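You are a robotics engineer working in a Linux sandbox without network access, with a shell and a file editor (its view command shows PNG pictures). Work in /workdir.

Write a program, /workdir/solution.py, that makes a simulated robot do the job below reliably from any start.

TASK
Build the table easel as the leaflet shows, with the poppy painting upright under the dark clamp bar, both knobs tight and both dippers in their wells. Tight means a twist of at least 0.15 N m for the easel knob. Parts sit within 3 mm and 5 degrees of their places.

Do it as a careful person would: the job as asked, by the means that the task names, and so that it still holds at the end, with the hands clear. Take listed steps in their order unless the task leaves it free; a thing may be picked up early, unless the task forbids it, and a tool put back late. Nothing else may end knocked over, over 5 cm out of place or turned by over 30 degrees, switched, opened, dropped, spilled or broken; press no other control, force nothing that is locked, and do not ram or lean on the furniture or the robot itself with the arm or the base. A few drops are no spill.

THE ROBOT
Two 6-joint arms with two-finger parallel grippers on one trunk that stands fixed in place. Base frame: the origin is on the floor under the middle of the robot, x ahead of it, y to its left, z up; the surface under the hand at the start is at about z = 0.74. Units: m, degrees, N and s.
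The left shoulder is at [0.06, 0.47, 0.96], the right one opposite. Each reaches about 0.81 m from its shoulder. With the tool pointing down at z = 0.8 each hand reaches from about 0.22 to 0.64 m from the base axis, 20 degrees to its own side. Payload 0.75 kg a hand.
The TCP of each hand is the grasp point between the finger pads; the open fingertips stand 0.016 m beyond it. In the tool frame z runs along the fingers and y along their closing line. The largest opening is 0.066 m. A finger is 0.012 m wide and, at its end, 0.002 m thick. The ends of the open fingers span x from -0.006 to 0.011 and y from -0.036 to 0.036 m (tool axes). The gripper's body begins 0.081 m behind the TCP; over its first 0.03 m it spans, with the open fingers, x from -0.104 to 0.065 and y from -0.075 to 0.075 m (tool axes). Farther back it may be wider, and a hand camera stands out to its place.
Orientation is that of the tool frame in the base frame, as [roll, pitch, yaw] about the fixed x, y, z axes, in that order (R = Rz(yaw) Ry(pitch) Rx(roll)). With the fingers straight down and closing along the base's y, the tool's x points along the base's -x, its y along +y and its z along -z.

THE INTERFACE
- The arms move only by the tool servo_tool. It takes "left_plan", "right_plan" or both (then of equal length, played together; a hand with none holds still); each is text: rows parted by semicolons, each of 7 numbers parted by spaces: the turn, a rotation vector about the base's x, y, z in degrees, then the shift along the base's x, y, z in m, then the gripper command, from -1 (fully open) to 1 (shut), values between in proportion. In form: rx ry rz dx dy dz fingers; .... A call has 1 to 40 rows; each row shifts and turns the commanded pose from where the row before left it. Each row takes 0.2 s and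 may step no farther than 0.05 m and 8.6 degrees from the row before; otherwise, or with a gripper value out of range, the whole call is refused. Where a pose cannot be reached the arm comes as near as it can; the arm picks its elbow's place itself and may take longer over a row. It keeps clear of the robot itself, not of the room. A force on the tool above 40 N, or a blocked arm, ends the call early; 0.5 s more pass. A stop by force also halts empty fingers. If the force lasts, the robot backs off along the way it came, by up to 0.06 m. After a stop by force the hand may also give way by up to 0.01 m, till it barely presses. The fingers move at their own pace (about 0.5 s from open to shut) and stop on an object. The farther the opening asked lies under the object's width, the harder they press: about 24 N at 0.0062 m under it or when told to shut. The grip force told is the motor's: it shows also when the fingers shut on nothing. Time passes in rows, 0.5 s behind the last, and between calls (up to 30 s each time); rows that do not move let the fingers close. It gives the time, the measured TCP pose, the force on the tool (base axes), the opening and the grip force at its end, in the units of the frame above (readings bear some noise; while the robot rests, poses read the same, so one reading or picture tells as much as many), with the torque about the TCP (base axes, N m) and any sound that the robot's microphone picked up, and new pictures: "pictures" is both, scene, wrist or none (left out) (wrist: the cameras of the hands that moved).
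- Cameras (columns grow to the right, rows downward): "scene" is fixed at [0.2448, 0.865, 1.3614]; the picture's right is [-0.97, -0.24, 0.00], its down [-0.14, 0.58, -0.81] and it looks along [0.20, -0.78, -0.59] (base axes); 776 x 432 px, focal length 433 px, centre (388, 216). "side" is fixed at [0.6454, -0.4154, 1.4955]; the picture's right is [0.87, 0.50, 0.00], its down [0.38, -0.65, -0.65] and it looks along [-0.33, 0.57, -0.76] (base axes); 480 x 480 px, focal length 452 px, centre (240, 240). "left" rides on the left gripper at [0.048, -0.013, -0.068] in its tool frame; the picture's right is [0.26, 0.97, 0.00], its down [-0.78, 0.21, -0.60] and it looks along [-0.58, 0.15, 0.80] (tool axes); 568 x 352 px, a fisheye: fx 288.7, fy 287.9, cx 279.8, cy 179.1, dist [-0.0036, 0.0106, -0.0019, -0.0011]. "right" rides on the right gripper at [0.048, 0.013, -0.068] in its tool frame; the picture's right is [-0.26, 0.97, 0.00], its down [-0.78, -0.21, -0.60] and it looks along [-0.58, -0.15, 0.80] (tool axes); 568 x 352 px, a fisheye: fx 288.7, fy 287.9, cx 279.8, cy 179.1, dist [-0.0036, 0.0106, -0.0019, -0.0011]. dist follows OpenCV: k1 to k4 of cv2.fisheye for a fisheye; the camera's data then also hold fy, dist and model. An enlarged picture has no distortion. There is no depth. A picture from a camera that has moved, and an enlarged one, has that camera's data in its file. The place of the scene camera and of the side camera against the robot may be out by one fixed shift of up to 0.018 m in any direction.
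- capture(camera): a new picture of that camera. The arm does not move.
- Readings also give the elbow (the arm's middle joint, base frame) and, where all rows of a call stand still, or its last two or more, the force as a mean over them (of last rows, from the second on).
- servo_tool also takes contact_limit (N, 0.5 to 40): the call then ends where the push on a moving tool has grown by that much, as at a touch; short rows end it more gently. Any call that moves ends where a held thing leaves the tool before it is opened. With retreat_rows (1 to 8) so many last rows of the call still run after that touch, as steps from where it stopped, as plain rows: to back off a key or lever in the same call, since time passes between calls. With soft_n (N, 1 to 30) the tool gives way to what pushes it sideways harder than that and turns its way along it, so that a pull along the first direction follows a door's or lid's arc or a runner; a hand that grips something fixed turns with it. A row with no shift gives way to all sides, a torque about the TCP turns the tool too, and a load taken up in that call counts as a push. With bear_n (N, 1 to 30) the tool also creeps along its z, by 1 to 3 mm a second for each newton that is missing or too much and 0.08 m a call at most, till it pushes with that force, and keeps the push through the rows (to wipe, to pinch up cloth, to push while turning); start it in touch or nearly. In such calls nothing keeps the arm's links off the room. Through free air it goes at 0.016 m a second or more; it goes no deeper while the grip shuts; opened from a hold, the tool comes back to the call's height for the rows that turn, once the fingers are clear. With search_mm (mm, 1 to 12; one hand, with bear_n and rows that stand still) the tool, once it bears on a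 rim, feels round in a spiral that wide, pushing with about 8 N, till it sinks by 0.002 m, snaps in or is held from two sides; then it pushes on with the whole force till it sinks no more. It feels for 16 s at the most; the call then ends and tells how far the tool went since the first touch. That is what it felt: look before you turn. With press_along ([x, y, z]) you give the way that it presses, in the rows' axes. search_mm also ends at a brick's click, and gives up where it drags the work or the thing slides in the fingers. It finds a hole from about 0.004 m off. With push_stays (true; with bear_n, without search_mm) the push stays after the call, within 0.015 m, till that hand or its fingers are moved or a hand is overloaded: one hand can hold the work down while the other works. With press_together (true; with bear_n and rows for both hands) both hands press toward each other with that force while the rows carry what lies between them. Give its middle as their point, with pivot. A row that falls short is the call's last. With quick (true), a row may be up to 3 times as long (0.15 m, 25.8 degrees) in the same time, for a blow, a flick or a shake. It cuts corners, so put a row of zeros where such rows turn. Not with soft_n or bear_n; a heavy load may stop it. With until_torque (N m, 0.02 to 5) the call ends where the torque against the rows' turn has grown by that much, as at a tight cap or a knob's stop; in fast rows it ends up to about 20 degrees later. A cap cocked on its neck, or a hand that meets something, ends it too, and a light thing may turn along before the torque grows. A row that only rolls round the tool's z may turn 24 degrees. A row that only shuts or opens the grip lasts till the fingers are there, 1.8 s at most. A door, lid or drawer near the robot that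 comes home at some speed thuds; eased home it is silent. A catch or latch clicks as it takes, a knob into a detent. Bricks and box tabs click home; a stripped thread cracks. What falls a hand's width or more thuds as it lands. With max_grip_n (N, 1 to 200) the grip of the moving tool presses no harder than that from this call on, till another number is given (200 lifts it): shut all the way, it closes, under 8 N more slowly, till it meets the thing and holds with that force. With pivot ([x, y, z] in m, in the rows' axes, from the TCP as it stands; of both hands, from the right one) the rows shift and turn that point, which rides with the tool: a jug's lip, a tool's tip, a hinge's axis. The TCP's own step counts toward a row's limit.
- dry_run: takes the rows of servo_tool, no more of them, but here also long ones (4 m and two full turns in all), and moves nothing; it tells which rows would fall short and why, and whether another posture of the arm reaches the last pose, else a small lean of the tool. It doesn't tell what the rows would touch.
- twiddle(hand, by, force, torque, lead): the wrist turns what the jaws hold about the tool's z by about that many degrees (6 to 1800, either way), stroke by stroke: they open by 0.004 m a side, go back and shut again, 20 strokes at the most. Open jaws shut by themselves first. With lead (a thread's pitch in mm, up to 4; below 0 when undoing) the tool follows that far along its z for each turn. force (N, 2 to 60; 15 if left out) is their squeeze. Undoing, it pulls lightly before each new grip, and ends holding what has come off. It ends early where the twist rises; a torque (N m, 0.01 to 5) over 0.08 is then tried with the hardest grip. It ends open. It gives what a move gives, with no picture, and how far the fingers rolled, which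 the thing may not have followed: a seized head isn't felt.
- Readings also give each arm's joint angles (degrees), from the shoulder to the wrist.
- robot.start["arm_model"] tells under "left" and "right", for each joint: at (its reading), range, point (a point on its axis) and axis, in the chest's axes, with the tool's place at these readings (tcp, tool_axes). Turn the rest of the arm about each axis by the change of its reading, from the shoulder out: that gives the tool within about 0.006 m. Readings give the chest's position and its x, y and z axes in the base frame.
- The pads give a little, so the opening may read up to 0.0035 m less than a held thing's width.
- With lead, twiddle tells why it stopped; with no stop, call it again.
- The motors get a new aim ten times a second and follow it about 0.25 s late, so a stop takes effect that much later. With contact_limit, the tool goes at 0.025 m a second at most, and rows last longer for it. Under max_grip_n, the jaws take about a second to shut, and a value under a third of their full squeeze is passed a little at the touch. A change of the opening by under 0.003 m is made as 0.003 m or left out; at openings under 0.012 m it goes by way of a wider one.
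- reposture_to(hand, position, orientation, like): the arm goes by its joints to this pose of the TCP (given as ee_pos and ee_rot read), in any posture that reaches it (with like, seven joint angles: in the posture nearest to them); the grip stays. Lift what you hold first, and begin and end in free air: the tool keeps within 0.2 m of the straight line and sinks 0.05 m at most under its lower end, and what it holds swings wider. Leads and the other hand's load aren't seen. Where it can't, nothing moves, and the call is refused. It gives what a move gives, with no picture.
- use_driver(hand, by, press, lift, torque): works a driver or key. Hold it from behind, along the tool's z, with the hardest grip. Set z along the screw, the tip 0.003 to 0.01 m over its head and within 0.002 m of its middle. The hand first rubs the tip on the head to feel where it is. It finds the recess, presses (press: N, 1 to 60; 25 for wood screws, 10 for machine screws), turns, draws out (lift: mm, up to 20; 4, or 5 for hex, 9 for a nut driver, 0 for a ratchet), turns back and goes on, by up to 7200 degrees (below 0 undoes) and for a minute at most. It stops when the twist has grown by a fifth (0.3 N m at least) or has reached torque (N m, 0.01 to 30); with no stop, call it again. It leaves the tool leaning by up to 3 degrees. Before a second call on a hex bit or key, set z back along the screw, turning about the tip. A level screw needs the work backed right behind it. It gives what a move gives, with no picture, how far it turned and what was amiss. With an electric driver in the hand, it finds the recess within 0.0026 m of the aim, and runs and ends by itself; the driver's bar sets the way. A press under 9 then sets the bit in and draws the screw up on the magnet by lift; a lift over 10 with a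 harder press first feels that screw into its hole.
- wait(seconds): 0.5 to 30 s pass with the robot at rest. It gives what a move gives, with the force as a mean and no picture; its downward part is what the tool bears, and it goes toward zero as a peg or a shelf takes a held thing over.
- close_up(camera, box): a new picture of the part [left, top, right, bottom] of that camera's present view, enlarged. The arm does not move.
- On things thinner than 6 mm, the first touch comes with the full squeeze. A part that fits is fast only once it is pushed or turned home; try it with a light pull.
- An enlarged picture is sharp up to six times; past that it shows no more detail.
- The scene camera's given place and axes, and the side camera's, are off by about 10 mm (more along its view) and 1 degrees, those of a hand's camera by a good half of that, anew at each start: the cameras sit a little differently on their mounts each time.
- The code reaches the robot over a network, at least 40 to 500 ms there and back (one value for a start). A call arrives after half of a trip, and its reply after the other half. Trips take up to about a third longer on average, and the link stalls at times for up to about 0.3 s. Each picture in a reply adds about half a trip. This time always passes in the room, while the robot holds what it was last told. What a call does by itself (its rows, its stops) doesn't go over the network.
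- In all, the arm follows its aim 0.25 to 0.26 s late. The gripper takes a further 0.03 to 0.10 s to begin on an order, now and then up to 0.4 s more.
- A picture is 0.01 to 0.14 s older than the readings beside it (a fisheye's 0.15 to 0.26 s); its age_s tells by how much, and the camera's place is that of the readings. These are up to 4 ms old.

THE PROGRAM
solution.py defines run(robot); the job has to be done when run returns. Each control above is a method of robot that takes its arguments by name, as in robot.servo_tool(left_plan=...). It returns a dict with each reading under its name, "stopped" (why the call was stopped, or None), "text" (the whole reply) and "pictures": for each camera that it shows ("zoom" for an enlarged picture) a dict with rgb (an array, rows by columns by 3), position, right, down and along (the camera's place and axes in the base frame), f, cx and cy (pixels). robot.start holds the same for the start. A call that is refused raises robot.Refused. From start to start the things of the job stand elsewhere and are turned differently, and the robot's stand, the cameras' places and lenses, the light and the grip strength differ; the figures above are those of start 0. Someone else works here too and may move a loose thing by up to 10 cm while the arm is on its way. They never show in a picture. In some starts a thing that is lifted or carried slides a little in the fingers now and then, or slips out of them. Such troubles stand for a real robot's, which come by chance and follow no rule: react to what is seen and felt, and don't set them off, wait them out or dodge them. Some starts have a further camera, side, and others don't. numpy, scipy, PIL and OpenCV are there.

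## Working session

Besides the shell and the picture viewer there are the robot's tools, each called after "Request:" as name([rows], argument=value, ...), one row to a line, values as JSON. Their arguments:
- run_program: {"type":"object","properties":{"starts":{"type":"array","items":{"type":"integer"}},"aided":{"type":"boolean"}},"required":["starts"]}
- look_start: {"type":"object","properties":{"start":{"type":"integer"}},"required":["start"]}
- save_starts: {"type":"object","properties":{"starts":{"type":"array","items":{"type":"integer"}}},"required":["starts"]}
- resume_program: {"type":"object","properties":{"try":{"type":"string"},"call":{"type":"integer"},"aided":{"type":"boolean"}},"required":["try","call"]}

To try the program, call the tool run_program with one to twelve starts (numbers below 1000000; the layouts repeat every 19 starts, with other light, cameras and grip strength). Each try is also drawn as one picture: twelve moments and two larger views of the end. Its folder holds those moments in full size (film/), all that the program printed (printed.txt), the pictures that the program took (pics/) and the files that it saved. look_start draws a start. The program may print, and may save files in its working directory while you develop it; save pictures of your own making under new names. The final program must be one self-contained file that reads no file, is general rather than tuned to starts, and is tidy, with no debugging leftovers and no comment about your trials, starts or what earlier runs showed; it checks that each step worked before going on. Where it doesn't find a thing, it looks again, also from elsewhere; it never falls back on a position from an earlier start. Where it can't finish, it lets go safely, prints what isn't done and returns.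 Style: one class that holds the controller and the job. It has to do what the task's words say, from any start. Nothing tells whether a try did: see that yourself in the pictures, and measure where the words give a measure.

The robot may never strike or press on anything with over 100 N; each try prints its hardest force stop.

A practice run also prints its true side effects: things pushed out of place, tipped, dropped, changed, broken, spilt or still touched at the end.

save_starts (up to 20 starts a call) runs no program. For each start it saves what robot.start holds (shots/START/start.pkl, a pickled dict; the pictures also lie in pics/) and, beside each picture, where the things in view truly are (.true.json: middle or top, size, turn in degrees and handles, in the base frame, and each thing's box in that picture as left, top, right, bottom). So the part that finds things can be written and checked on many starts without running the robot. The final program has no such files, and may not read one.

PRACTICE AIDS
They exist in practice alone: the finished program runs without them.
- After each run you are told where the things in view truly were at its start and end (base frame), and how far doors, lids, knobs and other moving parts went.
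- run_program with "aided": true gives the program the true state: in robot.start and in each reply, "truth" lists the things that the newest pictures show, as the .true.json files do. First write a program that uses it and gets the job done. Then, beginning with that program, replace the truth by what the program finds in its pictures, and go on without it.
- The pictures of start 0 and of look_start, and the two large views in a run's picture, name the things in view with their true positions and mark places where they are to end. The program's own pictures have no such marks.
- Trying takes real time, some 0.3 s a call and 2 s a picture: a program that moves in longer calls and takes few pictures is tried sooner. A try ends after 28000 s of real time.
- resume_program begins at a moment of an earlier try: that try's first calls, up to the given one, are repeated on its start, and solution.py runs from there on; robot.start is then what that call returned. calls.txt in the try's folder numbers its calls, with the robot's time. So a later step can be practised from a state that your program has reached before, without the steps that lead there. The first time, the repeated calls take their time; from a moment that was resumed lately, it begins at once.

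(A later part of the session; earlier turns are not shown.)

```bash
cd /workdir; cat src/50_belief.py
```

```text
    # ------------------------------------------------------------ belief

    def add(self, name, parent, T, doubt, kind=None):
        """Enters a frame, or enters it anew, with an error that is independent of all others."""
        if name in self.frames:
            slot, kind = self.frames[name].slot, kind or self.frames[name].kind
        else:
            slot = slice(len(self.covariance), len(self.covariance) + 6)
            self.covariance = np.pad(self.covariance, (0, 6))
        self.frames[name] = Record(parent=parent, T=T, slot=slot, kind=kind)
        self.covariance[slot] = self.covariance[:, slot] = 0
        self.covariance[slot, slot] = doubt

    def lineage(self, name):
        return [name] + self.lineage(self.frames[name].parent) if name else []

    def place(self, name):
        frame = self.frames[name]
        return self.place(frame.parent) @ frame.T if frame.parent else frame.T

    def relative(self, name, origin):
        return inverse(self.place(origin)) @ self.place(name)

    def joints(self, hand):
        return self.arms[hand].read + self.arms[hand].offsets

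    def sensitivity(self, name, origin):
        """How the errors of all frames move one frame, in its own axes, against another."""
        J = np.zeros((6, len(self.covariance)))
        ours, theirs = set(self.lineage(name)), set(self.lineage(origin))
        for link in ours ^ theirs:
            frame = self.frames[link]
            if link.endswith('flange'):
                hand = link.split()[0]
                moves = adjoint(self.place(frame.parent)) @ joint_twists(hand, self.joints(hand))
            else:
                moves = adjoint(self.place(link))
            J[:, frame.slot] = moves if link in ours else -moves
        return adjoint(inverse(self.place(name))) @ J

    def doubt(self, name, origin):
        J = self.sensitivity(name, origin)
        return J @ self.covariance @ J.T

    def blur(self, name, origin):
        """How far (one standard deviation) a corner of the thing may be from where it is believed to be."""
        corners = MODELS[self.frames[name].kind].solids.reshape(-1, 1, 3)
        J = np.concatenate([np.cross(np.eye(3), corners) * DEG, np.eye(3) + 0 * corners], 1)
        return np.sqrt(np.einsum('nik,ij,njk->n', J, self.doubt(name, origin), J).max())

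    def loosen(self, name, doubt):
        slot = self.frames[name].slot
        self.covariance[slot, slot] += doubt

    def attach(self, name, parent, doubt):
        """From now on the frame moves with another parent."""
        frame, J = self.frames[name], self.sensitivity(name, parent)
        frame.T, frame.parent = self.relative(name, parent), parent
        self.covariance[frame.slot] = J @ self.covariance
        self.covariance[:, frame.slot] = self.covariance @ J.T
        self.loosen(name, doubt)

    def relabel(self, name, twin):
        """Turns the frame of a thing into that of one of its twins."""
        frame, A = self.frames[name], adjoint(inverse(twin))
        frame.T = frame.T @ twin
        self.covariance[frame.slot] = A @ self.covariance[frame.slot]
        self.covariance[:, frame.slot] = self.covariance[:, frame.slot] @ A.T

    def remember(self):
        return (self.covariance.copy(), {name: frame.T for name, frame in self.frames.items()},
                {hand: arm.offsets for hand, arm in self.arms.items()})

    def restore(self, memory, correction=None):
        """Goes back to a remembered belief, with or without a correction of its errors."""
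        self.covariance, poses, offsets = memory[0].copy(), *memory[1:]
        correction = np.zeros(len(self.covariance)) if correction is None else correction
        for name, frame in self.frames.items():
            frame.T = poses[name] @ twist(correction[frame.slot])
        for hand, arm in self.arms.items():
            flange = self.frames[hand + ' flange']
            arm.offsets = offsets[hand] + correction[flange.slot]
            flange.T = links(hand, self.joints(hand))[3]

    def measure(self, name, origin, error, noise):
        """Takes in that a frame, seen from another, is off by this twist, give or take the noise."""
        J = self.sensitivity(name, origin)
        gain = self.covariance @ J.T @ np.linalg.inv(J @ self.covariance @ J.T + noise)
        self.restore(self.remember(), gain @ error)
        self.covariance -= gain @ J @ self.covariance

    def note(self, reply):
        """Takes over the readings of a reply. What was known of a hand's drift fades as it moves."""
        self.reply = reply
        for hand, arm in self.arms.items():
            before, arm.read = arm.read, read_joints(reply, hand)
            arm.opening = reply[hand + '_gripper_width'] * 1000
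            self.frames[hand + ' flange'].T = links(hand, self.joints(hand))[3]
            self.frames[hand + ' finger+'].T = shift(y=arm.opening / 2)
            self.frames[hand + ' finger-'].T = shift(y=-arm.opening / 2)
            drift, kept = self.frames[hand + ' drift'], np.exp(-np.abs(arm.read - before).max() / 40)
            drift.T = twist(untwist(drift.T) * kept)
            self.covariance[drift.slot] *= kept
            self.covariance[:, drift.slot] *= kept
            self.loosen(hand + ' drift', DRIFT * (1 - kept ** 2))
        return reply

    def things(self, on='table'):
        """The things at known places that stand on the table, or those of the easel."""
        return [name for name, frame in self.frames.items() if frame.kind and on in self.lineage(name) and name not in self.lost]

    def loads(self):
        return [arm.load for arm in self.arms.values() if arm.load]

    def named(self, kind, parents):
        return [name for name, frame in self.frames.items() if frame.kind == kind and frame.parent in parents and name not in self.lost]

    def solids(self, name):
        return carried(self.place(name), MODELS[self.frames[name].kind].solids)

    def arm_solids(self, hand, q):
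        upper, fore = (self.place(hand + ' shoulder') @ T for T in links(hand, q)[:2])
        return np.concatenate([carried(upper, MODELS['upper arm'].solids), carried(fore, MODELS['forearm'].solids)], -3)

    def all_solids(self, but=()):
        things = [self.solids(name) for name, frame in self.frames.items() if frame.kind and name not in but]
        return np.concatenate(things + [self.arm_solids(hand, self.joints(hand)) for hand in HANDS if hand not in but])

    # ------------------------------------------------------------ seeing

    def view(self, camera, picture):
        if camera not in self.tints:
            self.tints[camera] = table_tint(self.lenses[camera])
        tones = colours(picture) - self.tints[camera]
        return Record(camera=camera, frame=camera + ' camera', picture=picture, tones=tones, grain=grain(tones))

    def outline_in(self, view, name, nudge=np.zeros(6)):
        body, back = MODELS[self.frames[name].kind], inverse(self.place(name) @ twist(nudge))
        blockers = np.concatenate([body.solids, carried(back, self.all_solids(but=[name]))])
        return outline(body, view.picture, back @ self.place(view.frame), blockers)

    def possible(self, name):
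        """A load has to lie between the pads."""
        return name not in self.loads() or clearance(carried(self.place(self.frames[name].parent), PADS)[None], self.solids(name))[0] < 1

    def align(self, view, name, need=FITS):
        """Corrects the belief so that the thing's edges lie on those of the view, if enough of them can.
        Gives the share of its edge points that fit, or None if too few are in view."""
        memory, J, line = self.remember(), self.sensitivity(name, view.frame), self.outline_in(view, name)
        if len(line.uv) < 12:
            return None
        ray = np.r_[0, 0, 0, self.relative(view.frame, name)[:3, 3] - line.points.mean(0)]
        noise = VIEW_NOISE + np.outer(ray, ray) * RANGE_NOISE ** 2
        root = np.linalg.cholesky(J @ self.covariance @ J.T + noise)
        whiten = np.linalg.inv(root).T
        gain, guess = self.covariance @ J.T @ whiten, np.zeros(6)
        reach = max(2.5 * np.percentile(np.linalg.norm(line.slopes @ root, axis=1) / line.scale, 80), 2.5)
        tries = np.r_[guess[None], self.random.normal(size=(int(min(4 * reach, 60)), 6))]
        need += .15 * ramp(reach, 6, 20)
        for stage in range(5):
            found = edges_across(view, line, int(np.clip(reach * np.median(line.scale), 4, 120)))
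            widths = np.geomspace(reach / (3 if stage else 5), max(reach / 10, .25), 9)
            guess, rest, fits = pull_onto_edges(line.slopes @ root, line.scale, *found, guess, tries, widths)
            self.restore(memory, gain @ guess)
            if reach < 2:
                break
            line, tries = self.outline_in(view, name, noise @ whiten @ guess), guess[None]
            if len(line.uv) < 12:
                break
            reach = np.clip(reach / 3.5, 1.2, 25 / 2 ** stage)
        share = fits.mean() * (len(line.uv) >= 12)
        if share and share >= need and guess @ guess < 36 and self.possible(name):
            self.covariance -= gain @ (np.eye(6) - rest) @ gain.T
            return share
        self.restore(memory)
        return share and min(share, need - .01)

    def follow_up(self, view, name, doubt, carrier=None):
        """Aligns a thing. Unless it fits well, it is also sought as if it, or its carrier, had moved by about the doubt."""
        before = self.remember()
        near, after = self.align(view, name) or 0, self.remember()
        if near < .85:
            self.restore(before)
            self.loosen(carrier or name, doubt)
            if (self.align(view, name) or 0) >= max(near + .1, .7):
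                return True
            self.restore(after)
        return near >= FITS
```

```bash
cd /workdir; cat src/80_fitting.py
```

```text
    # ------------------------------------------------------------ fitting a part

    def nudge_easel(self):
        """Allows for what a touch may have done to the easel."""
        self.loosen('base', NUDGED)
        self.loosen('mast', MAST_PLAY / 2)

    def parts_near(self, spot, reach, but):
        """The three parts of the easel that have most edges round a spot."""
        counts = {name: len(self.edge_points(name, spot, reach)) for name in self.things('base') if name != but}
        return sorted((name for name in counts if counts[name] > 10), key=lambda name: -counts[name])[:3] or ['base']

    def inspect(self, hand, name, spot, doubt, across=None, avoid=None, reach=130):
        """Looks with a free hand at a part and at the easel round a spot. Tells whether both were made out."""
        around = self.parts_near(spot, reach, name)
        groups = [self.edge_points(name, spot, reach), *(self.edge_points(other, spot, reach) for other in around)]
        if not self.go_look(hand, [np.concatenate(groups[1:]), groups[0]], across=across, avoid=avoid):
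            return False
        view = self.snap(hand, np.concatenate(groups))
        if not view or not self.sight_easel(view, around) or not self.follow_up(view, name, doubt):
            return False
        self.check_facing(view, name)
        return True

    def peer(self, hand):
        """A knob or a dipper is best made out by the hand that holds it, which also sees the easel past it. Tells whether it did."""
        name = self.arms[hand].load
        return bool(self.frames[name].kind in SMALL and self.arms[hand].marks
                    and self.sight_easel(self.snap(hand), self.parts_near(self.place(name)[:3, 3], 130, name)))

    def sight_easel(self, view, names):
        """Aligns parts of the easel; if none fits, the easel is sought farther off."""
        names = sorted(names, key=lambda name: -len(self.outline_in(view, name).uv))
        found = self.follow_up(view, names[0], SHOVED, 'base')
        return any([found] + [(self.align(view, name) or 0) >= FITS for name in names[1:]])

    def unsure(self, name):
        """The level direction in which a part's place on the easel is least sure, the longer the more it stands out."""
        variances, axes = np.linalg.eigh(self.doubt(name, HOSTS[self.frames[name].kind])[3:5, 3:5])
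        return self.place(name)[:3, :2] @ axes[:, 1] * min(2.5 * np.ptp(np.sqrt(variances)), 1.7)

    def over_seat(self, name, seat, height):
        return self.place(HOSTS[self.frames[name].kind]) @ seat @ shift(z=height)

    def error_at(self, name, seat):
        """How far a part is from a seat, in the seat's axes."""
        return untwist(inverse(self.over_seat(name, seat, 0)) @ self.place(name))

    def slide(self, hand, name, seat, height, pace=3.):
        """Moves the load along its seat's axis."""
        self.glide(hand, self.over_seat(name, seat, height) @ self.relative(hand, name), pace, touching=True)

    def line_up(self, hand, name, seat):
        """Brings the load over its seat and measures, from several sides, how the two lie to each other.
        A post is then held lightly, so that its tapered end can find the socket."""
        kind, watcher = self.frames[name].kind, OTHER[hand]
        entry = PARTS[kind].entry
        self.set_fingers(hand, 0)
        for _ in range(2):
            hover = self.over_seat(name, seat, entry + HOVER) @ self.relative(hand, name)
            if np.linalg.norm(step_between(self.place(hand), hover)) > 12:
                self.move_to(hand, hover)
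            self.check_load(hand)
        if kind == 'post':
            self.set_fingers(hand, self.arms[hand].width - 1.8)
        tools = self.over_seat(name, seat, np.linspace(entry + HOVER, 0, 4)) @ self.relative(hand, name)
        avoid = self.swept(hand, np.r_[tools, tools[-1:] @ shift(z=-BACK_OFF)])
        spot, seen = self.over_seat(name, seat, entry)[:3, 3], int(self.peer(hand))
        doubt = self.in_hand(name, spread([4, 8, 4], [5, 2, 5], GRIP_POINT)) * (not seen)
        for _ in range(6):
            seen += self.inspect(watcher, name, spot, doubt, self.unsure(name) * bool(seen), avoid)
            if seen >= 2 and np.diag(self.doubt(name, HOSTS[kind]))[3:5].max() < 1.2 ** 2:
                break
        require(seen, f'the {name} and its place could not be seen together')

    def come_down(self, hand, name, seat):
        """Brings the load to just over its entry. All the last steps go down, so that no joint has to turn back."""
        entry = PARTS[self.frames[name].kind].entry
        self.settle(hand, name, self.over_seat(name, seat, entry + HOVER), [1.5, 1.5, 1.5, 3, 3, 5], 3)
        self.check_load(hand, .3)
        self.peer(hand)
        for attempt in range(5):
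            for height in entry + np.array([14, 10.5, 7, 4, 1.5]):
                self.glide(hand, self.over_seat(name, seat, height) @ self.relative(hand, name), 3)
            if np.all(np.abs(self.error_at(name, seat @ shift(z=height))) < np.multiply([.8, .8, .5, .8, .8, 3], 1 + attempt / 4)):
                return
        require(False, f'the {name} could not be lined up')

    def wiggle(self, hand, name, seat, height):
        """Turns the load slowly to and fro for as long as it stays behind the height that it is sent to."""
        for start, end in ((0, 2), (2, 0), (0, -2), (-2, 0), (0, 4), (4, -4), (-4, 0)):
            if self.error_at(name, seat)[5] > height + 2.5:
                tools = self.over_seat(name, seat, height) @ turn(Z, np.linspace(start, end, abs(end - start) * 5 // 2 + 1))
                self.follow(hand, self.postures(hand, tools @ self.relative(hand, name))[0], touching=True)

    def lower(self, hand, name, seat):
        """Lowers the load along its seat's axis. If it catches before it is well in, it is raised again."""
        kind = self.frames[name].kind
        part, rest = PARTS[kind], self.rest_height(name)
        self.come_down(hand, name, seat)
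        heights = [height for height in part.entry - np.r_[2, 8, 18, 28, 38, 60:300:35] if height > rest + 3] + [rest - 1]
        for k, height in enumerate(heights):
            self.slide(hand, name, seat, height)
            if k == 1 and kind in ('post', 'dipper'):
                self.wiggle(hand, name, seat, height)
            if k in (1, 4) or height == heights[-1]:
                self.check_load(hand, .5)
            error = self.error_at(name, seat @ shift(z=height))
            if error[5] > (5.5 if k < 2 else 8) or np.abs(error[:2]).max() > 5:
                break
        if height == heights[-1] or self.error_at(name, seat)[5] < part.engaged:
            self.press_home(hand, name, seat)
        if self.error_at(name, seat)[5] > part.engaged or kind == 'knob' and not self.on_stud(hand, name, seat):
            self.slide(hand, name, seat, part.entry + HOVER, 4)
            require(False, f'the {name} caught on its way down')

    def rest_height(self, name):
        """The height over its seat down to which a part goes without being turned."""
        return THREAD_RISE * max(1 - self.turned.get(name, 0) / THREAD_TURN, 0) if self.frames[name].kind == 'knob' else 0.

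    def press_home(self, hand, name, seat):
        rest = self.rest_height(name)
        for press in PARTS[self.frames[name].kind].presses:
            height = self.error_at(name, seat)[5]
            if press == 3 or height > rest + press / 3:
                self.slide(hand, name, seat, max(rest, height - 3) - press, 2)

    def seat_part(self, name, seat, rise=0.):
        """Enters a part as one of the easel, free only in the ways that its seat leaves it."""
        kind = self.frames[name].kind
        self.add(name, 'base' if kind == 'dipper' else 'mast', seat @ shift(z=rise),
                 spread(.25 if kind == 'post' else [.7, .5, .5], [3 if kind == 'painting' else .4, .5, 2]))
        self.lost.discard(name)

    def let_go(self, hand, name, seat):
        """Leaves a part in its seat. It may stay as high as it was, or slide down."""
        self.glide(hand, self.place(hand), touching=True)
        rise = max(self.error_at(name, seat)[5], 0) / 2
        self.seat_part(name, seat, rise)
        self.loosen(name, spread(0, rise * Z))
        self.release(hand)

    def withdraw(self, hand):
        self.back_off(hand)
        self.nudge_easel()
        self.park(hand)

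    def insert(self, hand, name, seat):
        self.turned.pop(name, None)
        self.park(OTHER[hand])
        self.line_up(hand, name, seat)
        self.lower(hand, name, seat)
        (self.start_knob if self.frames[name].kind == 'knob' else self.let_go)(hand, name, seat)
        self.withdraw(hand)

    def check_seated(self, name, seat):
        """Measures a part that was let go, and tells whether it sits in its seat."""
        spot, seen = self.solids(name).mean((0, 1)), 0
        near, far = sorted(HANDS, key=lambda hand: np.linalg.norm(self.place(hand + ' camera')[:3, 3] - spot))
        for hand in (near, near, far, near, far):
            seen += self.inspect(hand, name, spot, spread([3, 3, 2], [3, 3, 8]), self.unsure(name), reach=170)
            off = untwist(inverse(seat) @ self.frames[name].T)
            off = np.abs(off) * [1, 1, len(PARTS[self.frames[name].kind].twins) < 6, 1, 1, off[5] > 0]
            if seen and np.all(off + 2 * np.sqrt(np.diag(self.doubt(name, self.frames[name].parent))) < TOLERANCE):
                break
        self.lost.update([] if seen else [name])
        require(seen, f'the {name} could not be seen in its place')
        return np.all(off < TOLERANCE - .2)

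    def refit(self, name, seat):
        """Takes hold again of a part that doesn't sit right. It is pressed home, or lifted out if it is beside its seat."""
        plan = self.plan_fetch([name], self.place('base') @ seat)
        require(plan, f'the {name} does not sit right and cannot be reached')
        self.park(OTHER[plan.hand])
        beside = np.abs(self.error_at(name, seat)[3:5]).max() > 2.5
        self.grasp(plan)
        if beside and self.frames[name].kind in ('painting', 'dipper'):
            self.slide(plan.hand, name, seat, PARTS[self.frames[name].kind].entry + HOVER)
        else:
            self.press_home(plan.hand, name, seat)
            self.let_go(plan.hand, name, seat)
            self.withdraw(plan.hand)

    # ------------------------------------------------------------ the knobs

    def swing(self, hand, seat, grip, start, end, press=-5.):
        """Turns the tool about the stud, from one angle to another. Unless it presses, it first rises clear of the head rail."""
        angles = np.linspace(start, end, int(abs(end - start) / 7) + 2)
        path = self.postures(hand, self.place('mast') @ seat @ shift(z=-press) @ turn(Z, angles) @ grip)[0]
        return self.follow(hand, path if press > 0 else [self.joints(hand), path[0], *path], touching=press > 0)

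    def on_stud(self, hand, name, seat):
        """Looks from the side whether the held knob has gone over the stud's tip, down to the thread."""
        self.nudge_easel()
        self.check_load(hand, .5)
        doubt = self.in_hand(name, SLIDE) * (not self.peer(hand))
        self.inspect(OTHER[hand], name, self.place(name)[:3, 3], doubt, Z)
        return np.all(np.abs(self.error_at(name, seat @ shift(z=THREAD_RISE))[3:]) < [2.5, 2.5, 2])

    def start_knob(self, hand, name, seat):
        """Gives the knob its first turn, pressed onto the stud, and lets it go."""
        self.park(OTHER[hand])
        grip = self.relative(hand, name)
        stroke = max(self.strokes(hand, name, self.place('mast') @ seat @ THREAD_START, grip[None])[0, 0], FIRST_STROKE)
        self.swing(hand, seat @ shift(z=THREAD_RISE), grip, 0, -stroke, 3)
        self.turned[name] = stroke
        self.seat_part(name, seat, self.rest_height(name))
        self.release(hand)
        self.swing(hand, self.frames[name].T, grip, -stroke, 0)

    def regrip_knob(self, hand, name, grip, angle):
        """Turns the open fingers back to the start of the stroke and shuts them on the knob."""
        arm = self.arms[hand]
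        self.swing(hand, self.frames[name].T, grip, angle, 0)
        self.loosen('base', NUDGED / 4)
        self.follow_up(self.snap(hand), name, SHOVED / 3, 'base')
        self.settle(hand, hand, self.place(name) @ grip, [1.5, 1.5, 3, 1.2, 1.2, 1.5], 4)
        self.set_fingers(hand, 0)
        return arm.opening > arm.width - 3

    def tighten(self, name, seat):
        """Screws a knob down stroke by stroke. Near the end of the thread it goes in small steps and feels the twist."""
        self.seat_part(name, seat, self.rest_height(name))
        plan = self.plan_strokes(name, self.place('mast') @ seat)
        require(plan, f'no hand can turn the {name}')
        hand, angle, free, firm, limit = plan.hand, plan.middle, [.1], [], self.turned[name] + 1.5 * THREAD_TURN
        self.park(OTHER[hand])
        self.arms[hand].width = PARTS['knob'].widths[0]
        self.approach(hand, name, turn(Z, angle) @ plan.grip, self.arms[hand].width + GAP)
        while len(firm) < 2 and self.turned[name] < limit:
            held, angle, felt = self.regrip_knob(hand, name, plan.grip, angle), 0, []
            while held and angle > -plan.stroke and len(firm) < 2 and sum(twist > TIGHT / 2 for twist in felt) < 5:
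                step = min(max(THREAD_TURN - 150 - self.turned[name], 8), plan.stroke + angle)
                self.swing(hand, self.frames[name].T, plan.grip, angle, angle - step, 3)
                angle, self.turned[name] = angle - step, self.turned[name] + step
                total = self.place('mast')[:3, :3] @ seat[:3, 2] @ self.reply[hand + '_ft_torque']
                felt.append(total - np.median(free))
                if step > 8:
                    free.append(total)
                elif felt[-1] > TIGHT:
                    firm.append(felt[-1])
            self.seat_part(name, seat, self.rest_height(name))
            self.release(hand)
            if not held:
                break
        else:
            self.swing(hand, self.frames[name].T, plan.grip, angle, plan.middle)
        self.withdraw(hand)
        require(len(firm) >= 2, f'the {name} did not get tight')
```

```bash
cd /workdir; cat src/70_handling.py
```

```text
    # ------------------------------------------------------------ handling

    def in_hand(self, name, doubt):
        """A doubt in the frame of the hand that holds a thing, as a doubt of the thing."""
        A = adjoint(inverse(self.frames[name].T))
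        return A @ doubt @ A.T

    def check_hold(self, hand):
        arm = self.arms[hand]
        if arm.load and arm.opening < max(arm.width - 8, 1):
            name, arm.load = arm.load, None
            self.add(name, 'table', shift(z=-TABLE_HEIGHT), SHOVED)
            self.lost.add(name)
            require(False, f'the {name} slipped out of the fingers')

    def mark_load(self, hand, view):
        """Notes where the load's edges show in the hand's own camera."""
        arm = self.arms[hand]
        line, arm.marks = self.outline_in(view, arm.load), None
        if len(line.uv):
            offset, strength = edges_across(view, line, 4)
            line.uv += offset[:, :1] * line.normal
            line.slopes = line.slopes @ adjoint(inverse(self.frames[arm.load].T))
            sharp = strength[:, 0] > .4
            arm.marks = Record(**{key: value[sharp] for key, value in vars(line).items()}) if sharp.sum() > 15 else None

    def track_load(self, hand, view, slack):
        """Finds the marked edges again and moves the load with them. Tells whether they were found."""
        arm, root = self.arms[hand], np.linalg.cholesky(SLIDE)
        offset, strength = edges_across(view, arm.marks, 30)
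        tries = np.r_[np.zeros((1, 6)), self.random.normal(size=(40, 6))]
        slide, rest, fits = pull_onto_edges(arm.marks.slopes @ root, arm.marks.scale, offset, strength, tries[0], tries, np.geomspace(1.2, .2, 9))
        still = (strength * np.exp(-.5 * (offset / np.maximum(.2 * arm.marks.scale, .8)[:, None]) ** 2)).max(1) > .2
        moved = fits.sum() > 1.05 * still.sum() + 2
        if (fits if moved else still).mean() < (.7 if moved else .5):
            return False
        self.loosen(arm.load, self.in_hand(arm.load, root @ rest @ root.T * (2 if moved else slack ** 2)))
        if moved:
            self.frames[arm.load].T = twist(root @ slide) @ self.frames[arm.load].T
            self.mark_load(hand, view)
        return True

    def seek_load(self, hand):
        """Seeks a load that may have swung far round in the fingers. Tells whether it has."""
        name, views = self.arms[hand].load, []
        frame = self.frames[name]
        for view in filter(None, [self.snap(hand), *(self.snap(camera, self.edge_points(name), 120) for camera in self.fixed_cameras)]):
            self.retain(view, views)
        self.set_aside(views, name)
        angles, across, along = grid(np.arange(-90, 91, 3), [-10, -5, 0, 5, 10], [-5, 0, 5, 10])
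        grips = shift(across, 0, along) @ shift(*GRIP_POINT) @ turn(Y, angles) @ inverse(shift(*GRIP_POINT)) @ frame.T
        scores = self.score(views, frame.kind, self.place(hand) @ grips, 3)
        swung = scores.max() > max(scores[abs(angles) < 8].max() + .05, .33)
        if swung:
            self.arms[hand].marks = None
            self.add(name, hand, grips[np.argmax(scores)], np.zeros((6, 6)))
            self.loosen(name, self.in_hand(name, SLIDE + spread([1.5, 0, 1.5], .5, GRIP_POINT)))
        return swung

    def measure_load(self, hand, view):
        name = self.arms[hand].load
        self.arms[hand].marks = None
        if (self.sight(hand, name, self.in_hand(name, spread([4, 20, 4], [10, 1, 10], GRIP_POINT)), view=view)
                or self.seek_load(hand) and self.sight(hand, name, self.in_hand(name, SLIDE), view=view)):
            self.mark_load(hand, view)

    def check_load(self, hand, slack=.7):
        """Looks whether the load has slid in the fingers, and if so how far."""
        arm = self.arms[hand]
        if arm.skewed:
            return self.close_on(arm.skewed)
        view = self.snap(hand)
        tracked = arm.marks and self.track_load(hand, view, slack)
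        if not tracked:
            self.loosen(arm.load, self.in_hand(arm.load, SLIDE * slack ** 2))
        if not tracked or self.blur(arm.load, hand) > 8:
            self.measure_load(hand, view)

    def close_on(self, plan, lightly=False):
        """Shuts the fingers. They centre the thing and square it as far as it gives way; along the pads it stays where it was."""
        hand, name, arm, skew = plan.hand, plan.name, self.arms[plan.hand], abs(plan.skew)
        off = untwist(self.relative(name, hand) @ plan.grip) * [0, 1, 0, 1, 0, 1]
        self.set_fingers(hand, plan.width - .8 if lightly else 0)
        view = self.snap(hand)
        arm.skewed = plan if lightly or skew and arm.opening > plan.width - .4 else None
        if not max(plan.width - 5, 1) < arm.opening < plan.width + 5 + skew / 3:
            self.set_fingers(hand, plan.width + GAP + skew / 3)
            self.back_off(hand)
            self.lost.update([] if self.frames[name].parent in HANDS else [name])
            require(False, f'the fingers missed the {name}')
        arm.load, arm.width = name, plan.width
        left = np.sign(plan.skew) * np.clip(np.arctan2(arm.opening - plan.width + .9, 12) / DEG, 0, skew)
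        self.add(name, hand, twist(off) @ inverse(plan.grip @ skewed(left)), np.zeros((6, 6)))
        self.loosen(name, self.in_hand(name, spread([1.5 + min(skew / 4, 3) * bool(arm.skewed), 2, 1.5 + skew / 8], [1.5, .5, 1.5], GRIP_POINT)))
        self.measure_load(hand, view)

    def release(self, hand):
        arm = self.arms[hand]
        arm.load = None
        self.set_fingers(hand, arm.width + GAP)

    def back_off(self, hand):
        self.glide(hand, self.place(hand) @ shift(z=-BACK_OFF), 6)

    def approach(self, hand, name, tool, opening):
        """Brings the open fingers round a thing and makes sure on the way that it still is where it was seen."""
        planned, built_in = self.place(name), name in self.things('base')
        self.tried[name, hand].append(tails(planned @ tool))
        require(self.room(hand, self.joints(hand)[None])[0] > 25 or self.park(hand), f'the {hand} hand could not get clear')
        self.set_fingers(hand, opening)
        self.move_to(hand, planned @ tool @ shift(z=-BACK_OFF))
        for back, tolerance in ((20, [1, 1, 1, 2, 1.5, 4]), (0, [.8, .8, .8, 1.5, 1, 1.5])):
            self.loosen(name, spread([.2, .2, .5], [1, 1, .3]))
            view = self.snap(hand)
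            if not self.sight(hand, name, *((SHOVED, 'base') if built_in else (spread([3, 3, 5], [8, 8, 3]), None)), view):
                self.lost.update([] if self.frames[name].parent in HANDS else [name])
                self.glide(hand, planned @ tool @ shift(z=-BACK_OFF))
                require(False, f'the {name} is not where it was seen')
            if back:
                self.check_facing(view, name)
            if back and np.linalg.norm(((self.place(name) - planned) @ tool)[:3, 3]) > 10:
                self.move_to(hand, self.place(name) @ tool @ shift(z=-BACK_OFF))
            goal = self.place(name) @ tool @ shift(z=-back)
            if not self.settle(hand, hand, goal, tolerance, 5) and np.abs(step_between(goal, self.place(hand))).max() > 6:
                self.back_off(hand)
                require(False, f'the fingers could not get round the {name}')

    def grasp(self, plan):
        """A skewed grip on the painting is light till it has been raised, since it would jam it in its holder."""
        self.approach(plan.hand, plan.name, plan.grip @ skewed(plan.skew), plan.width + GAP + abs(plan.skew) / 3)
        self.close_on(plan, lightly=plan.skew != 0 and plan.name == 'painting')

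    def pick_up(self, plan):
        self.park(OTHER[plan.hand])
        self.grasp(plan)
        self.lift(plan.hand)

    def lift(self, hand):
        """Raises the load, and raises it further while that frees it from what is round it."""
        for rise in (LIFT, 18, 18):
            tools = shift(z=[0, rise]) @ self.place(hand)
            here, there = self.room(hand, self.postures(hand, tools)[0])
            if rise < LIFT and not self.arms[hand].skewed and (here > 26 or there < here + 3):
                break
            self.glide(hand, tools[1], 4)
            self.check_load(hand)
        if not self.arms[hand].marks and self.seek_load(hand):
            self.check_load(hand)

    def hand_over(self, giver, plan):
        self.park(plan.hand)
        self.move_to(giver, plan.place @ self.relative(giver, plan.name))
        self.check_load(giver)
        self.grasp(plan)
        self.release(giver)
        self.back_off(giver)
        self.park(giver)
        self.check_load(plan.hand)

    def set_down(self, hand, place):
        """Stands the load on the table or a board."""
        name = self.arms[hand].load
        self.park(OTHER[hand])
        self.move_to(hand, shift(z=LIFT) @ place @ self.relative(hand, name))
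        self.check_load(hand)
        self.settle(hand, name, shift(z=12) @ place, [1, 1, 1, 2, 2, 3])
        self.glide(hand, shift(z=-4) @ place @ self.relative(hand, name), 3, touching=True)
        self.add(name, 'table', inverse(self.place('table')) @ place, spread(.5, 3) if name != 'base' else spread([.1, .1, 2], [3, 3, .2]))
        self.release(hand)
        self.back_off(hand)
        if not self.sight(hand, name, SHOVED):
            self.lost.add(name)
            require(False, f'the {name} does not stand where it was put')

    def bring(self, kind, seat):
        """Fetches a part, unless a hand has it already, and changes the grip till it can seat the part."""
        for _ in range(5):
            target = self.place('base') @ seat
            if not self.named(kind, HANDS):
                require(self.named(kind, ['table']), f'the {kind} was not found')
                plan = self.plan_fetch(self.named(kind, ['table']), target)
                require(plan, f'no grip can bring the {kind} to its place')
                self.pick_up(plan)
            name = self.named(kind, HANDS)[0]
            hand = self.frames[name].parent
            grip, width = self.relative(hand, name), self.arms[hand].width
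            merit = self.rate_seating(hand, name, target, grip[None], np.array([width]))
            if merit.max() > -np.inf:
                self.relabel(name, inverse(PARTS[kind].twins[np.argmax(merit)]))
                return hand, name
            puts = {either: self.rate_grips(either, name, target) for either in HANDS}
            passing = self.plan_passing(hand, name, grip, width, puts)
            if passing:
                self.hand_over(hand, passing)
            else:
                relay = self.plan_relay(hand, name, grip, width, puts)
                require(relay, f'the grip on the {name} cannot be changed for one that seats it')
                self.set_down(hand, relay.place)
        require(False, f'the {kind} never came into a grip that seats it')
```

```bash
cd /workdir; cat src/90_job.py src/35_parts.py
```

```text
    # ------------------------------------------------------------ the steps

    def tidy(self, name):
        """Stands a small part that lies askew, or where the easel is to be built, upright on a board."""
        part = PARTS[self.frames[name].kind]
        room = self.room_for('left', self.runs(part.poses), part.widths + GAP, FLOOR)
        puts = dict.fromkeys(HANDS, self.merit(1, room) - part.costs)
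        require(name not in self.lost, f'the {name} was not found')
        for _ in range(3):
            if self.frames[name].parent == 'table':
                T = inverse(self.bench()) @ self.place(name)
                stray = T[2, 2] < .97 or T[2, 3] < BOARD_TOP / 2 and abs(T[0, 3]) < 150
                plan = stray and self.plan_detour(self.ways_to_take([name], puts)[1], self.plan_relay, 0, puts)
                if not plan:
                    return
                self.pick_up(plan)
            hand = self.frames[name].parent
            relay = self.plan_relay(hand, name, self.relative(hand, name), self.arms[hand].width, puts)
            require(relay, f'there is no place to stand the {name}')
            self.set_down(hand, relay.place)

    def sites(self):
        """Poses for the base between the boards, as near to the robot as the table allows."""
        front = np.concatenate([self.solids(board) for board in BOARDS])[..., 0].min()
        ahead, aside, yaw = grid([-28, -5, 20, 45, 70], np.arange(-48, 49, 12), np.arange(0, 360, 15))
        sites = shift(0, self.bench()[1, 3] + aside, self.place('table')[2, 3]) @ turn(Z, yaw)
        sites = shift(front + ahead - carried(sites, MODELS['base'].solids)[..., 0].min((1, 2))) @ sites
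        return sites[self.vacant(sites)]

    def vacant(self, sites):
        return clearance(carried(sites @ shift(z=12), MODELS['base'].solids), self.scenery(['base'])) > 9

    def order(self):
        """The seats in the leaflet's order. Of a pair, the one farther from the hand that is likely to come is first."""
        for kind, seats in SEATS.items():
            away = (self.place('base') @ seats)[:, :3, 3] - SHOULDER['right' if kind == 'dipper' else 'left'][:3, 3]
            yield from ((kind, seats[index]) for index in np.argsort(-np.linalg.norm(away, axis=1)))

    def rehearse(self, site, to_beat):
        """Plans the whole build with the base at a site, on a copy of the belief and with room to spare, and gives its merit."""
        real, total = (self.frames, self.covariance, self.keep_out), 0.
        self.frames, self.covariance = {name: Record(**vars(frame)) for name, frame in real[0].items()}, real[1].copy()
        self.keep_out = np.r_[self.keep_out, FURNITURE[:1] + [6, 0, 16]]
        self.add('base', 'table', inverse(self.place('table')) @ site, NUDGED)
        for kind, seat in self.order():
            names = self.named(kind, ['table'])
            plan = self.plan_fetch(names, site @ seat)
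            name, total = (plan.name, total + plan.merit - 3) if plan else (names[0], total - 20)
            self.seat_part(name, seat)
            if kind == 'knob':
                strokes = self.plan_strokes(name, site @ seat)
                total += min(strokes.merit + .5, 0) if strokes else -20
            if total < to_beat:
                break
        self.frames, self.covariance, self.keep_out = real
        return total

    def plan_carrying(self, site, start=None):
        """How the base is best taken up to be stood at a site, or None."""
        part, fixed = PARTS['base'], self.scenery(['base'])
        merits = np.array([self.rate_taking(hand, 'base', place=start)[0, 0] - part.costs
                           + self.rate(hand, self.runs(site @ part.poses, LIFT * Z), part.widths + GAP, fixed) for hand in HANDS])
        k, g = np.unravel_index(np.argmax(merits), merits.shape)
        if merits[k, g] > -np.inf and self.vacant(site[None])[0]:
            return Record(name='base', hand=HANDS[k], skew=0, grip=part.poses[g], width=part.widths[g], merit=merits[k, g])

    def choose_site(self):
        """Where the arms can work on the easel best. More sites are tried while none allows every step."""
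        sites, tried = self.sites(), []
        best, chosen = self.rehearse(self.place('base'), -60) + 1, self.place('base')
        for spacing, site in product((20, 5), sites[np.argsort(-self.rate_sites(sites))]):
            wanted = 14 if best > -18 else 600 / spacing
            if len(tried) < wanted and all(np.linalg.norm(step_between(site, other)) > spacing for other in tried):
                carrying = self.plan_carrying(site)
                if carrying:
                    tried.append(site)
                    merit = self.rehearse(site, best) + (carrying.merit - 3) / 3
                    best, chosen = (merit, site) if merit > best else (best, chosen)
        return chosen

    def next_stop(self):
        """The site or, where the arm would have to stretch, a place on the way from which the grip can be changed."""
        best, chosen = self.plan_carrying(self.site).merit + .4, self.site
        for stop in self.random.permutation(self.sites())[:80 * (best < 2.4)]:
            legs = self.plan_carrying(stop), self.plan_carrying(self.site, stop)
            merit = min(leg.merit if leg else 0 for leg in legs)
            best, chosen = (merit, stop) if merit > best else (best, chosen)
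        return chosen

    def place_base(self):
        """Stands the base at the best site."""
        def arrived():
            return np.all(np.abs(untwist(inverse(self.site) @ self.place('base'))) < [4, 4, 5, 15, 15, 8])

        require(not self.lost, f'not found: {", ".join(self.lost)}')
        if not self.named('base', HANDS):
            if self.site is None or not arrived() and not self.plan_carrying(self.site):
                self.site = self.choose_site()
            if arrived():
                return
            self.stop = self.next_stop()
            self.pick_up(self.plan_carrying(self.stop))
        self.set_down(self.frames['base'].parent, self.stop)
        if self.stop is not self.site:
            self.place_base()
        require(arrived(), 'the base does not stand at its site')

    def fit(self, kind, seat):
        """Puts a part into one of its seats, going on from wherever an earlier attempt has left it."""
        name = next((name for name in self.named(kind, ['base', 'mast']) if np.linalg.norm(self.error_at(name, seat)[3:5]) < 30), None)
        if name is None:
            hand, name = self.bring(kind, seat)
            self.insert(hand, name, seat)
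        if kind == 'knob':
            self.tighten(name, seat)
        if not self.check_seated(name, seat):
            if kind != 'knob':
                self.refit(name, seat)
            require(False, f'the {name} did not sit right')

    def clear(self, hand):
        """Lays down whatever the hand still holds, as flat as the grip allows, and parks the hand."""
        arm = self.arms[hand]
        if arm.load:
            lying = turn(X, 90) if arm.load == 'painting' else LOOKS[self.frames[arm.load].kind].rests[0]
            for slant in (0, 15, 30, 45, 60):
                tilts = turn(X, slant) @ turn(Z, AROUND) @ lying
                places, eases = self.plan_standing(hand, arm.load, self.relative(hand, arm.load), arm.width, tilts, 2000)
                if len(places):
                    break
            require(len(places), f'there is no free place for the {arm.load}')
            self.set_down(hand, places[np.argmax(eases)])
        require(self.park(hand), f'the {hand} arm found no clear way back')

    def persist(self, step, *arguments, attempts=8):
        """Tries a step till it works, and looks the table over after each setback."""
        for attempt in range(attempts):
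            try:
                if attempt and step not in (self.survey, self.clear):
                    self.review()
                step(*arguments)
                return True
            except (RuntimeError, ValueError, LookupError, self.robot.Refused) as setback:
                print('Setback:', setback)
        return False

    def steps(self):
        yield 'finding the parts', self.survey, ()
        for name in SOUGHT[-4:]:
            yield f'clearing the {name} away', self.tidy, (name,)
        yield 'standing the base', self.place_base, ()
        for kind, seat in list(self.order()):
            yield f'fitting the {kind}', self.fit, (kind, seat)

    def build(self):
        undone = next((what for what, step, arguments in self.steps() if not self.persist(step, *arguments)), None)
        for hand in HANDS:
            self.persist(self.clear, hand, attempts=3)
        print(f'Not done: {undone}, and the steps after it.' if undone else 'The easel is built.')


def run(robot):
    EaselBuilder(robot).build()
# ---------------------------------------------------------------- how each part is held and where it goes

def pinches(width, cost, x=0., y=0., z=0., facing=(0, 180), tilt=0., depth=12., skew=0):
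    """Tool poses in a part's frame, for all combinations of the values. The fingertips reach depth past the
    point and close along the y axis, turned by facing about z; the tool leans by tilt about the closing line.
    Skew is the greatest angle by which the fingers may be out of square with the part as they take it up."""
    x, y, z, facing, tilt, depth = grid(*map(np.atleast_1d, (x, y, z, facing, tilt, depth)))
    poses = shift(x, y, z) @ turn(Z, facing) @ turn(Y, tilt) @ turn(X, 180) @ shift(-3, 0, depth - 16)
    return Record(poses=poses, widths=width + 0. * x, skews=skew + 0 * x, costs=cost(Record(x=x, z=z, tilt=abs(tilt))) + 0 * x)


def part(*grips, twins=(0,), entry=0., engaged=25., presses=(3, 6, 9)):
    """Twins are the turns about z that leave a part the same. Entry is the height over its seat at which it starts to
    go in; from engaged on it may be let go. Presses are the depths aimed for below the seat to get it home."""
    return Record(**{key: np.concatenate([getattr(g, key) for g in grips]) for key in ('poses', 'widths', 'skews', 'costs')},
                  twins=turn(Z, twins), entry=entry, engaged=engaged, presses=presses)


def skewed(degrees):
    return shift(z=10) @ turn(X, degrees) @ shift(z=-10)


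def tails(tools):
    """A point behind each tool pose, by which grips are told apart."""
    return tools[..., :3, 3] - 100 * tools[..., :3, 2]


AROUND = np.arange(24) * 15
LEANS = np.arange(-60, 61, 10)
SKEWS = (0, -10, 10, -16, 16, -22, 22)
STUD_START = POST_LENGTH - SOCKET_DEPTH
STUD_END = STUD_TIP - SOCKET_DEPTH
CLAMP_LEVEL = LEDGE_THICKNESS + PAINTING_HEIGHT

PARTS = {
    'base': part(pinches(32, lambda g: g.tilt / 100, x=[-POST_X, POST_X], y=-24, z=14, facing=[90, 270], tilt=LEANS, depth=8),
                 pinches(60.8, lambda g: g.tilt / 100, y=-74.6, z=14, tilt=LEANS, depth=8)),
    'post': part(pinches(16, lambda g: abs(g.z - 125) / 100, z=[100, 125, 150, 175], facing=0,
                         tilt=[sign * t for sign in (1, -1) for t in range(40, 121, 10)], depth=10),
                 twins=(0, 90, 180, 270), entry=SOCKET_DEPTH),
    'ledge': part(pinches(46.2, lambda g: abs(g.x) / 200, x=[-102, -92, -50, -25, 0, 25, 50, 92, 102], y=-6.9, z=8, tilt=LEANS, depth=8),
                  entry=STUD_END),
    'painting': part(pinches(4, lambda g: abs(g.x) / 150, x=[-45, -30, 30, 45], z=140, tilt=LEANS, depth=10),
                     pinches(4, lambda g: abs(g.x) / 150, x=[-15, 0, 15], z=140, tilt=LEANS, depth=10, skew=10),
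                     pinches(4, lambda g: abs(g.x) / 75 + .3, x=[-20, 0, 20], z=147, tilt=LEANS, depth=6, skew=22),
                     *(pinches(4, lambda g: .4, x=96 * side, z=[65, 90, 115], facing=facing, depth=7,
                               tilt=np.arange(30, 111, 10) * side * (1 if facing == 0 else -1))
                       for side, facing in product((1, -1), (0, 180))),
                     entry=10, engaged=5, presses=(2,)),
    'clamp bar': part(pinches(40.2, lambda g: abs(g.x) / 200 + (g.z - 11) / 20, x=np.arange(-84, 85, 21), y=-3.9, z=[11, 17],
                              tilt=LEANS, depth=8, skew=22), entry=STUD_END - CLAMP_LEVEL),
    'head rail': part(pinches(24, lambda g: abs(g.x) / 200, x=np.arange(-80, 81, 20), z=8, facing=0, tilt=LEANS, depth=6),
                      twins=(0, 180), entry=STUD_END - STUD_START, engaged=14),
    'knob': part(pinches(27.6, lambda g: g.tilt / 80, z=15, facing=0, tilt=LEANS[2:-2], depth=11.5),
                 pinches(27.6, lambda g: .8, z=12, facing=0, tilt=[-90, -70, -50, -45, -40, 40, 45, 50, 70, 90], depth=6.5),
                 twins=AROUND, entry=STUD_END - STUD_START - HEAD_THICKNESS),
    'dipper': part(pinches(40, lambda g: g.tilt / 100, z=30, facing=0, tilt=LEANS, depth=9), twins=AROUND, entry=12, engaged=3.7, presses=(3, 6)),
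}
SEATS = {
    'post': MAST @ shift([POST_X, -POST_X], 0, -SOCKET_DEPTH),
    'ledge': MAST[None],
    'painting': MAST @ shift(0, [-11], LEDGE_THICKNESS),
    'clamp bar': MAST @ shift(z=[CLAMP_LEVEL]),
    'head rail': MAST @ shift(z=[STUD_START]),
    'knob': MAST @ shift([POST_X, -POST_X], 0, STUD_START + HEAD_THICKNESS),
    'dipper': WELLS,
}
SMALL = ('knob', 'dipper')
HOSTS = {kind: 'base' if kind in ('post', 'dipper') else 'mast' for kind in SEATS}
```

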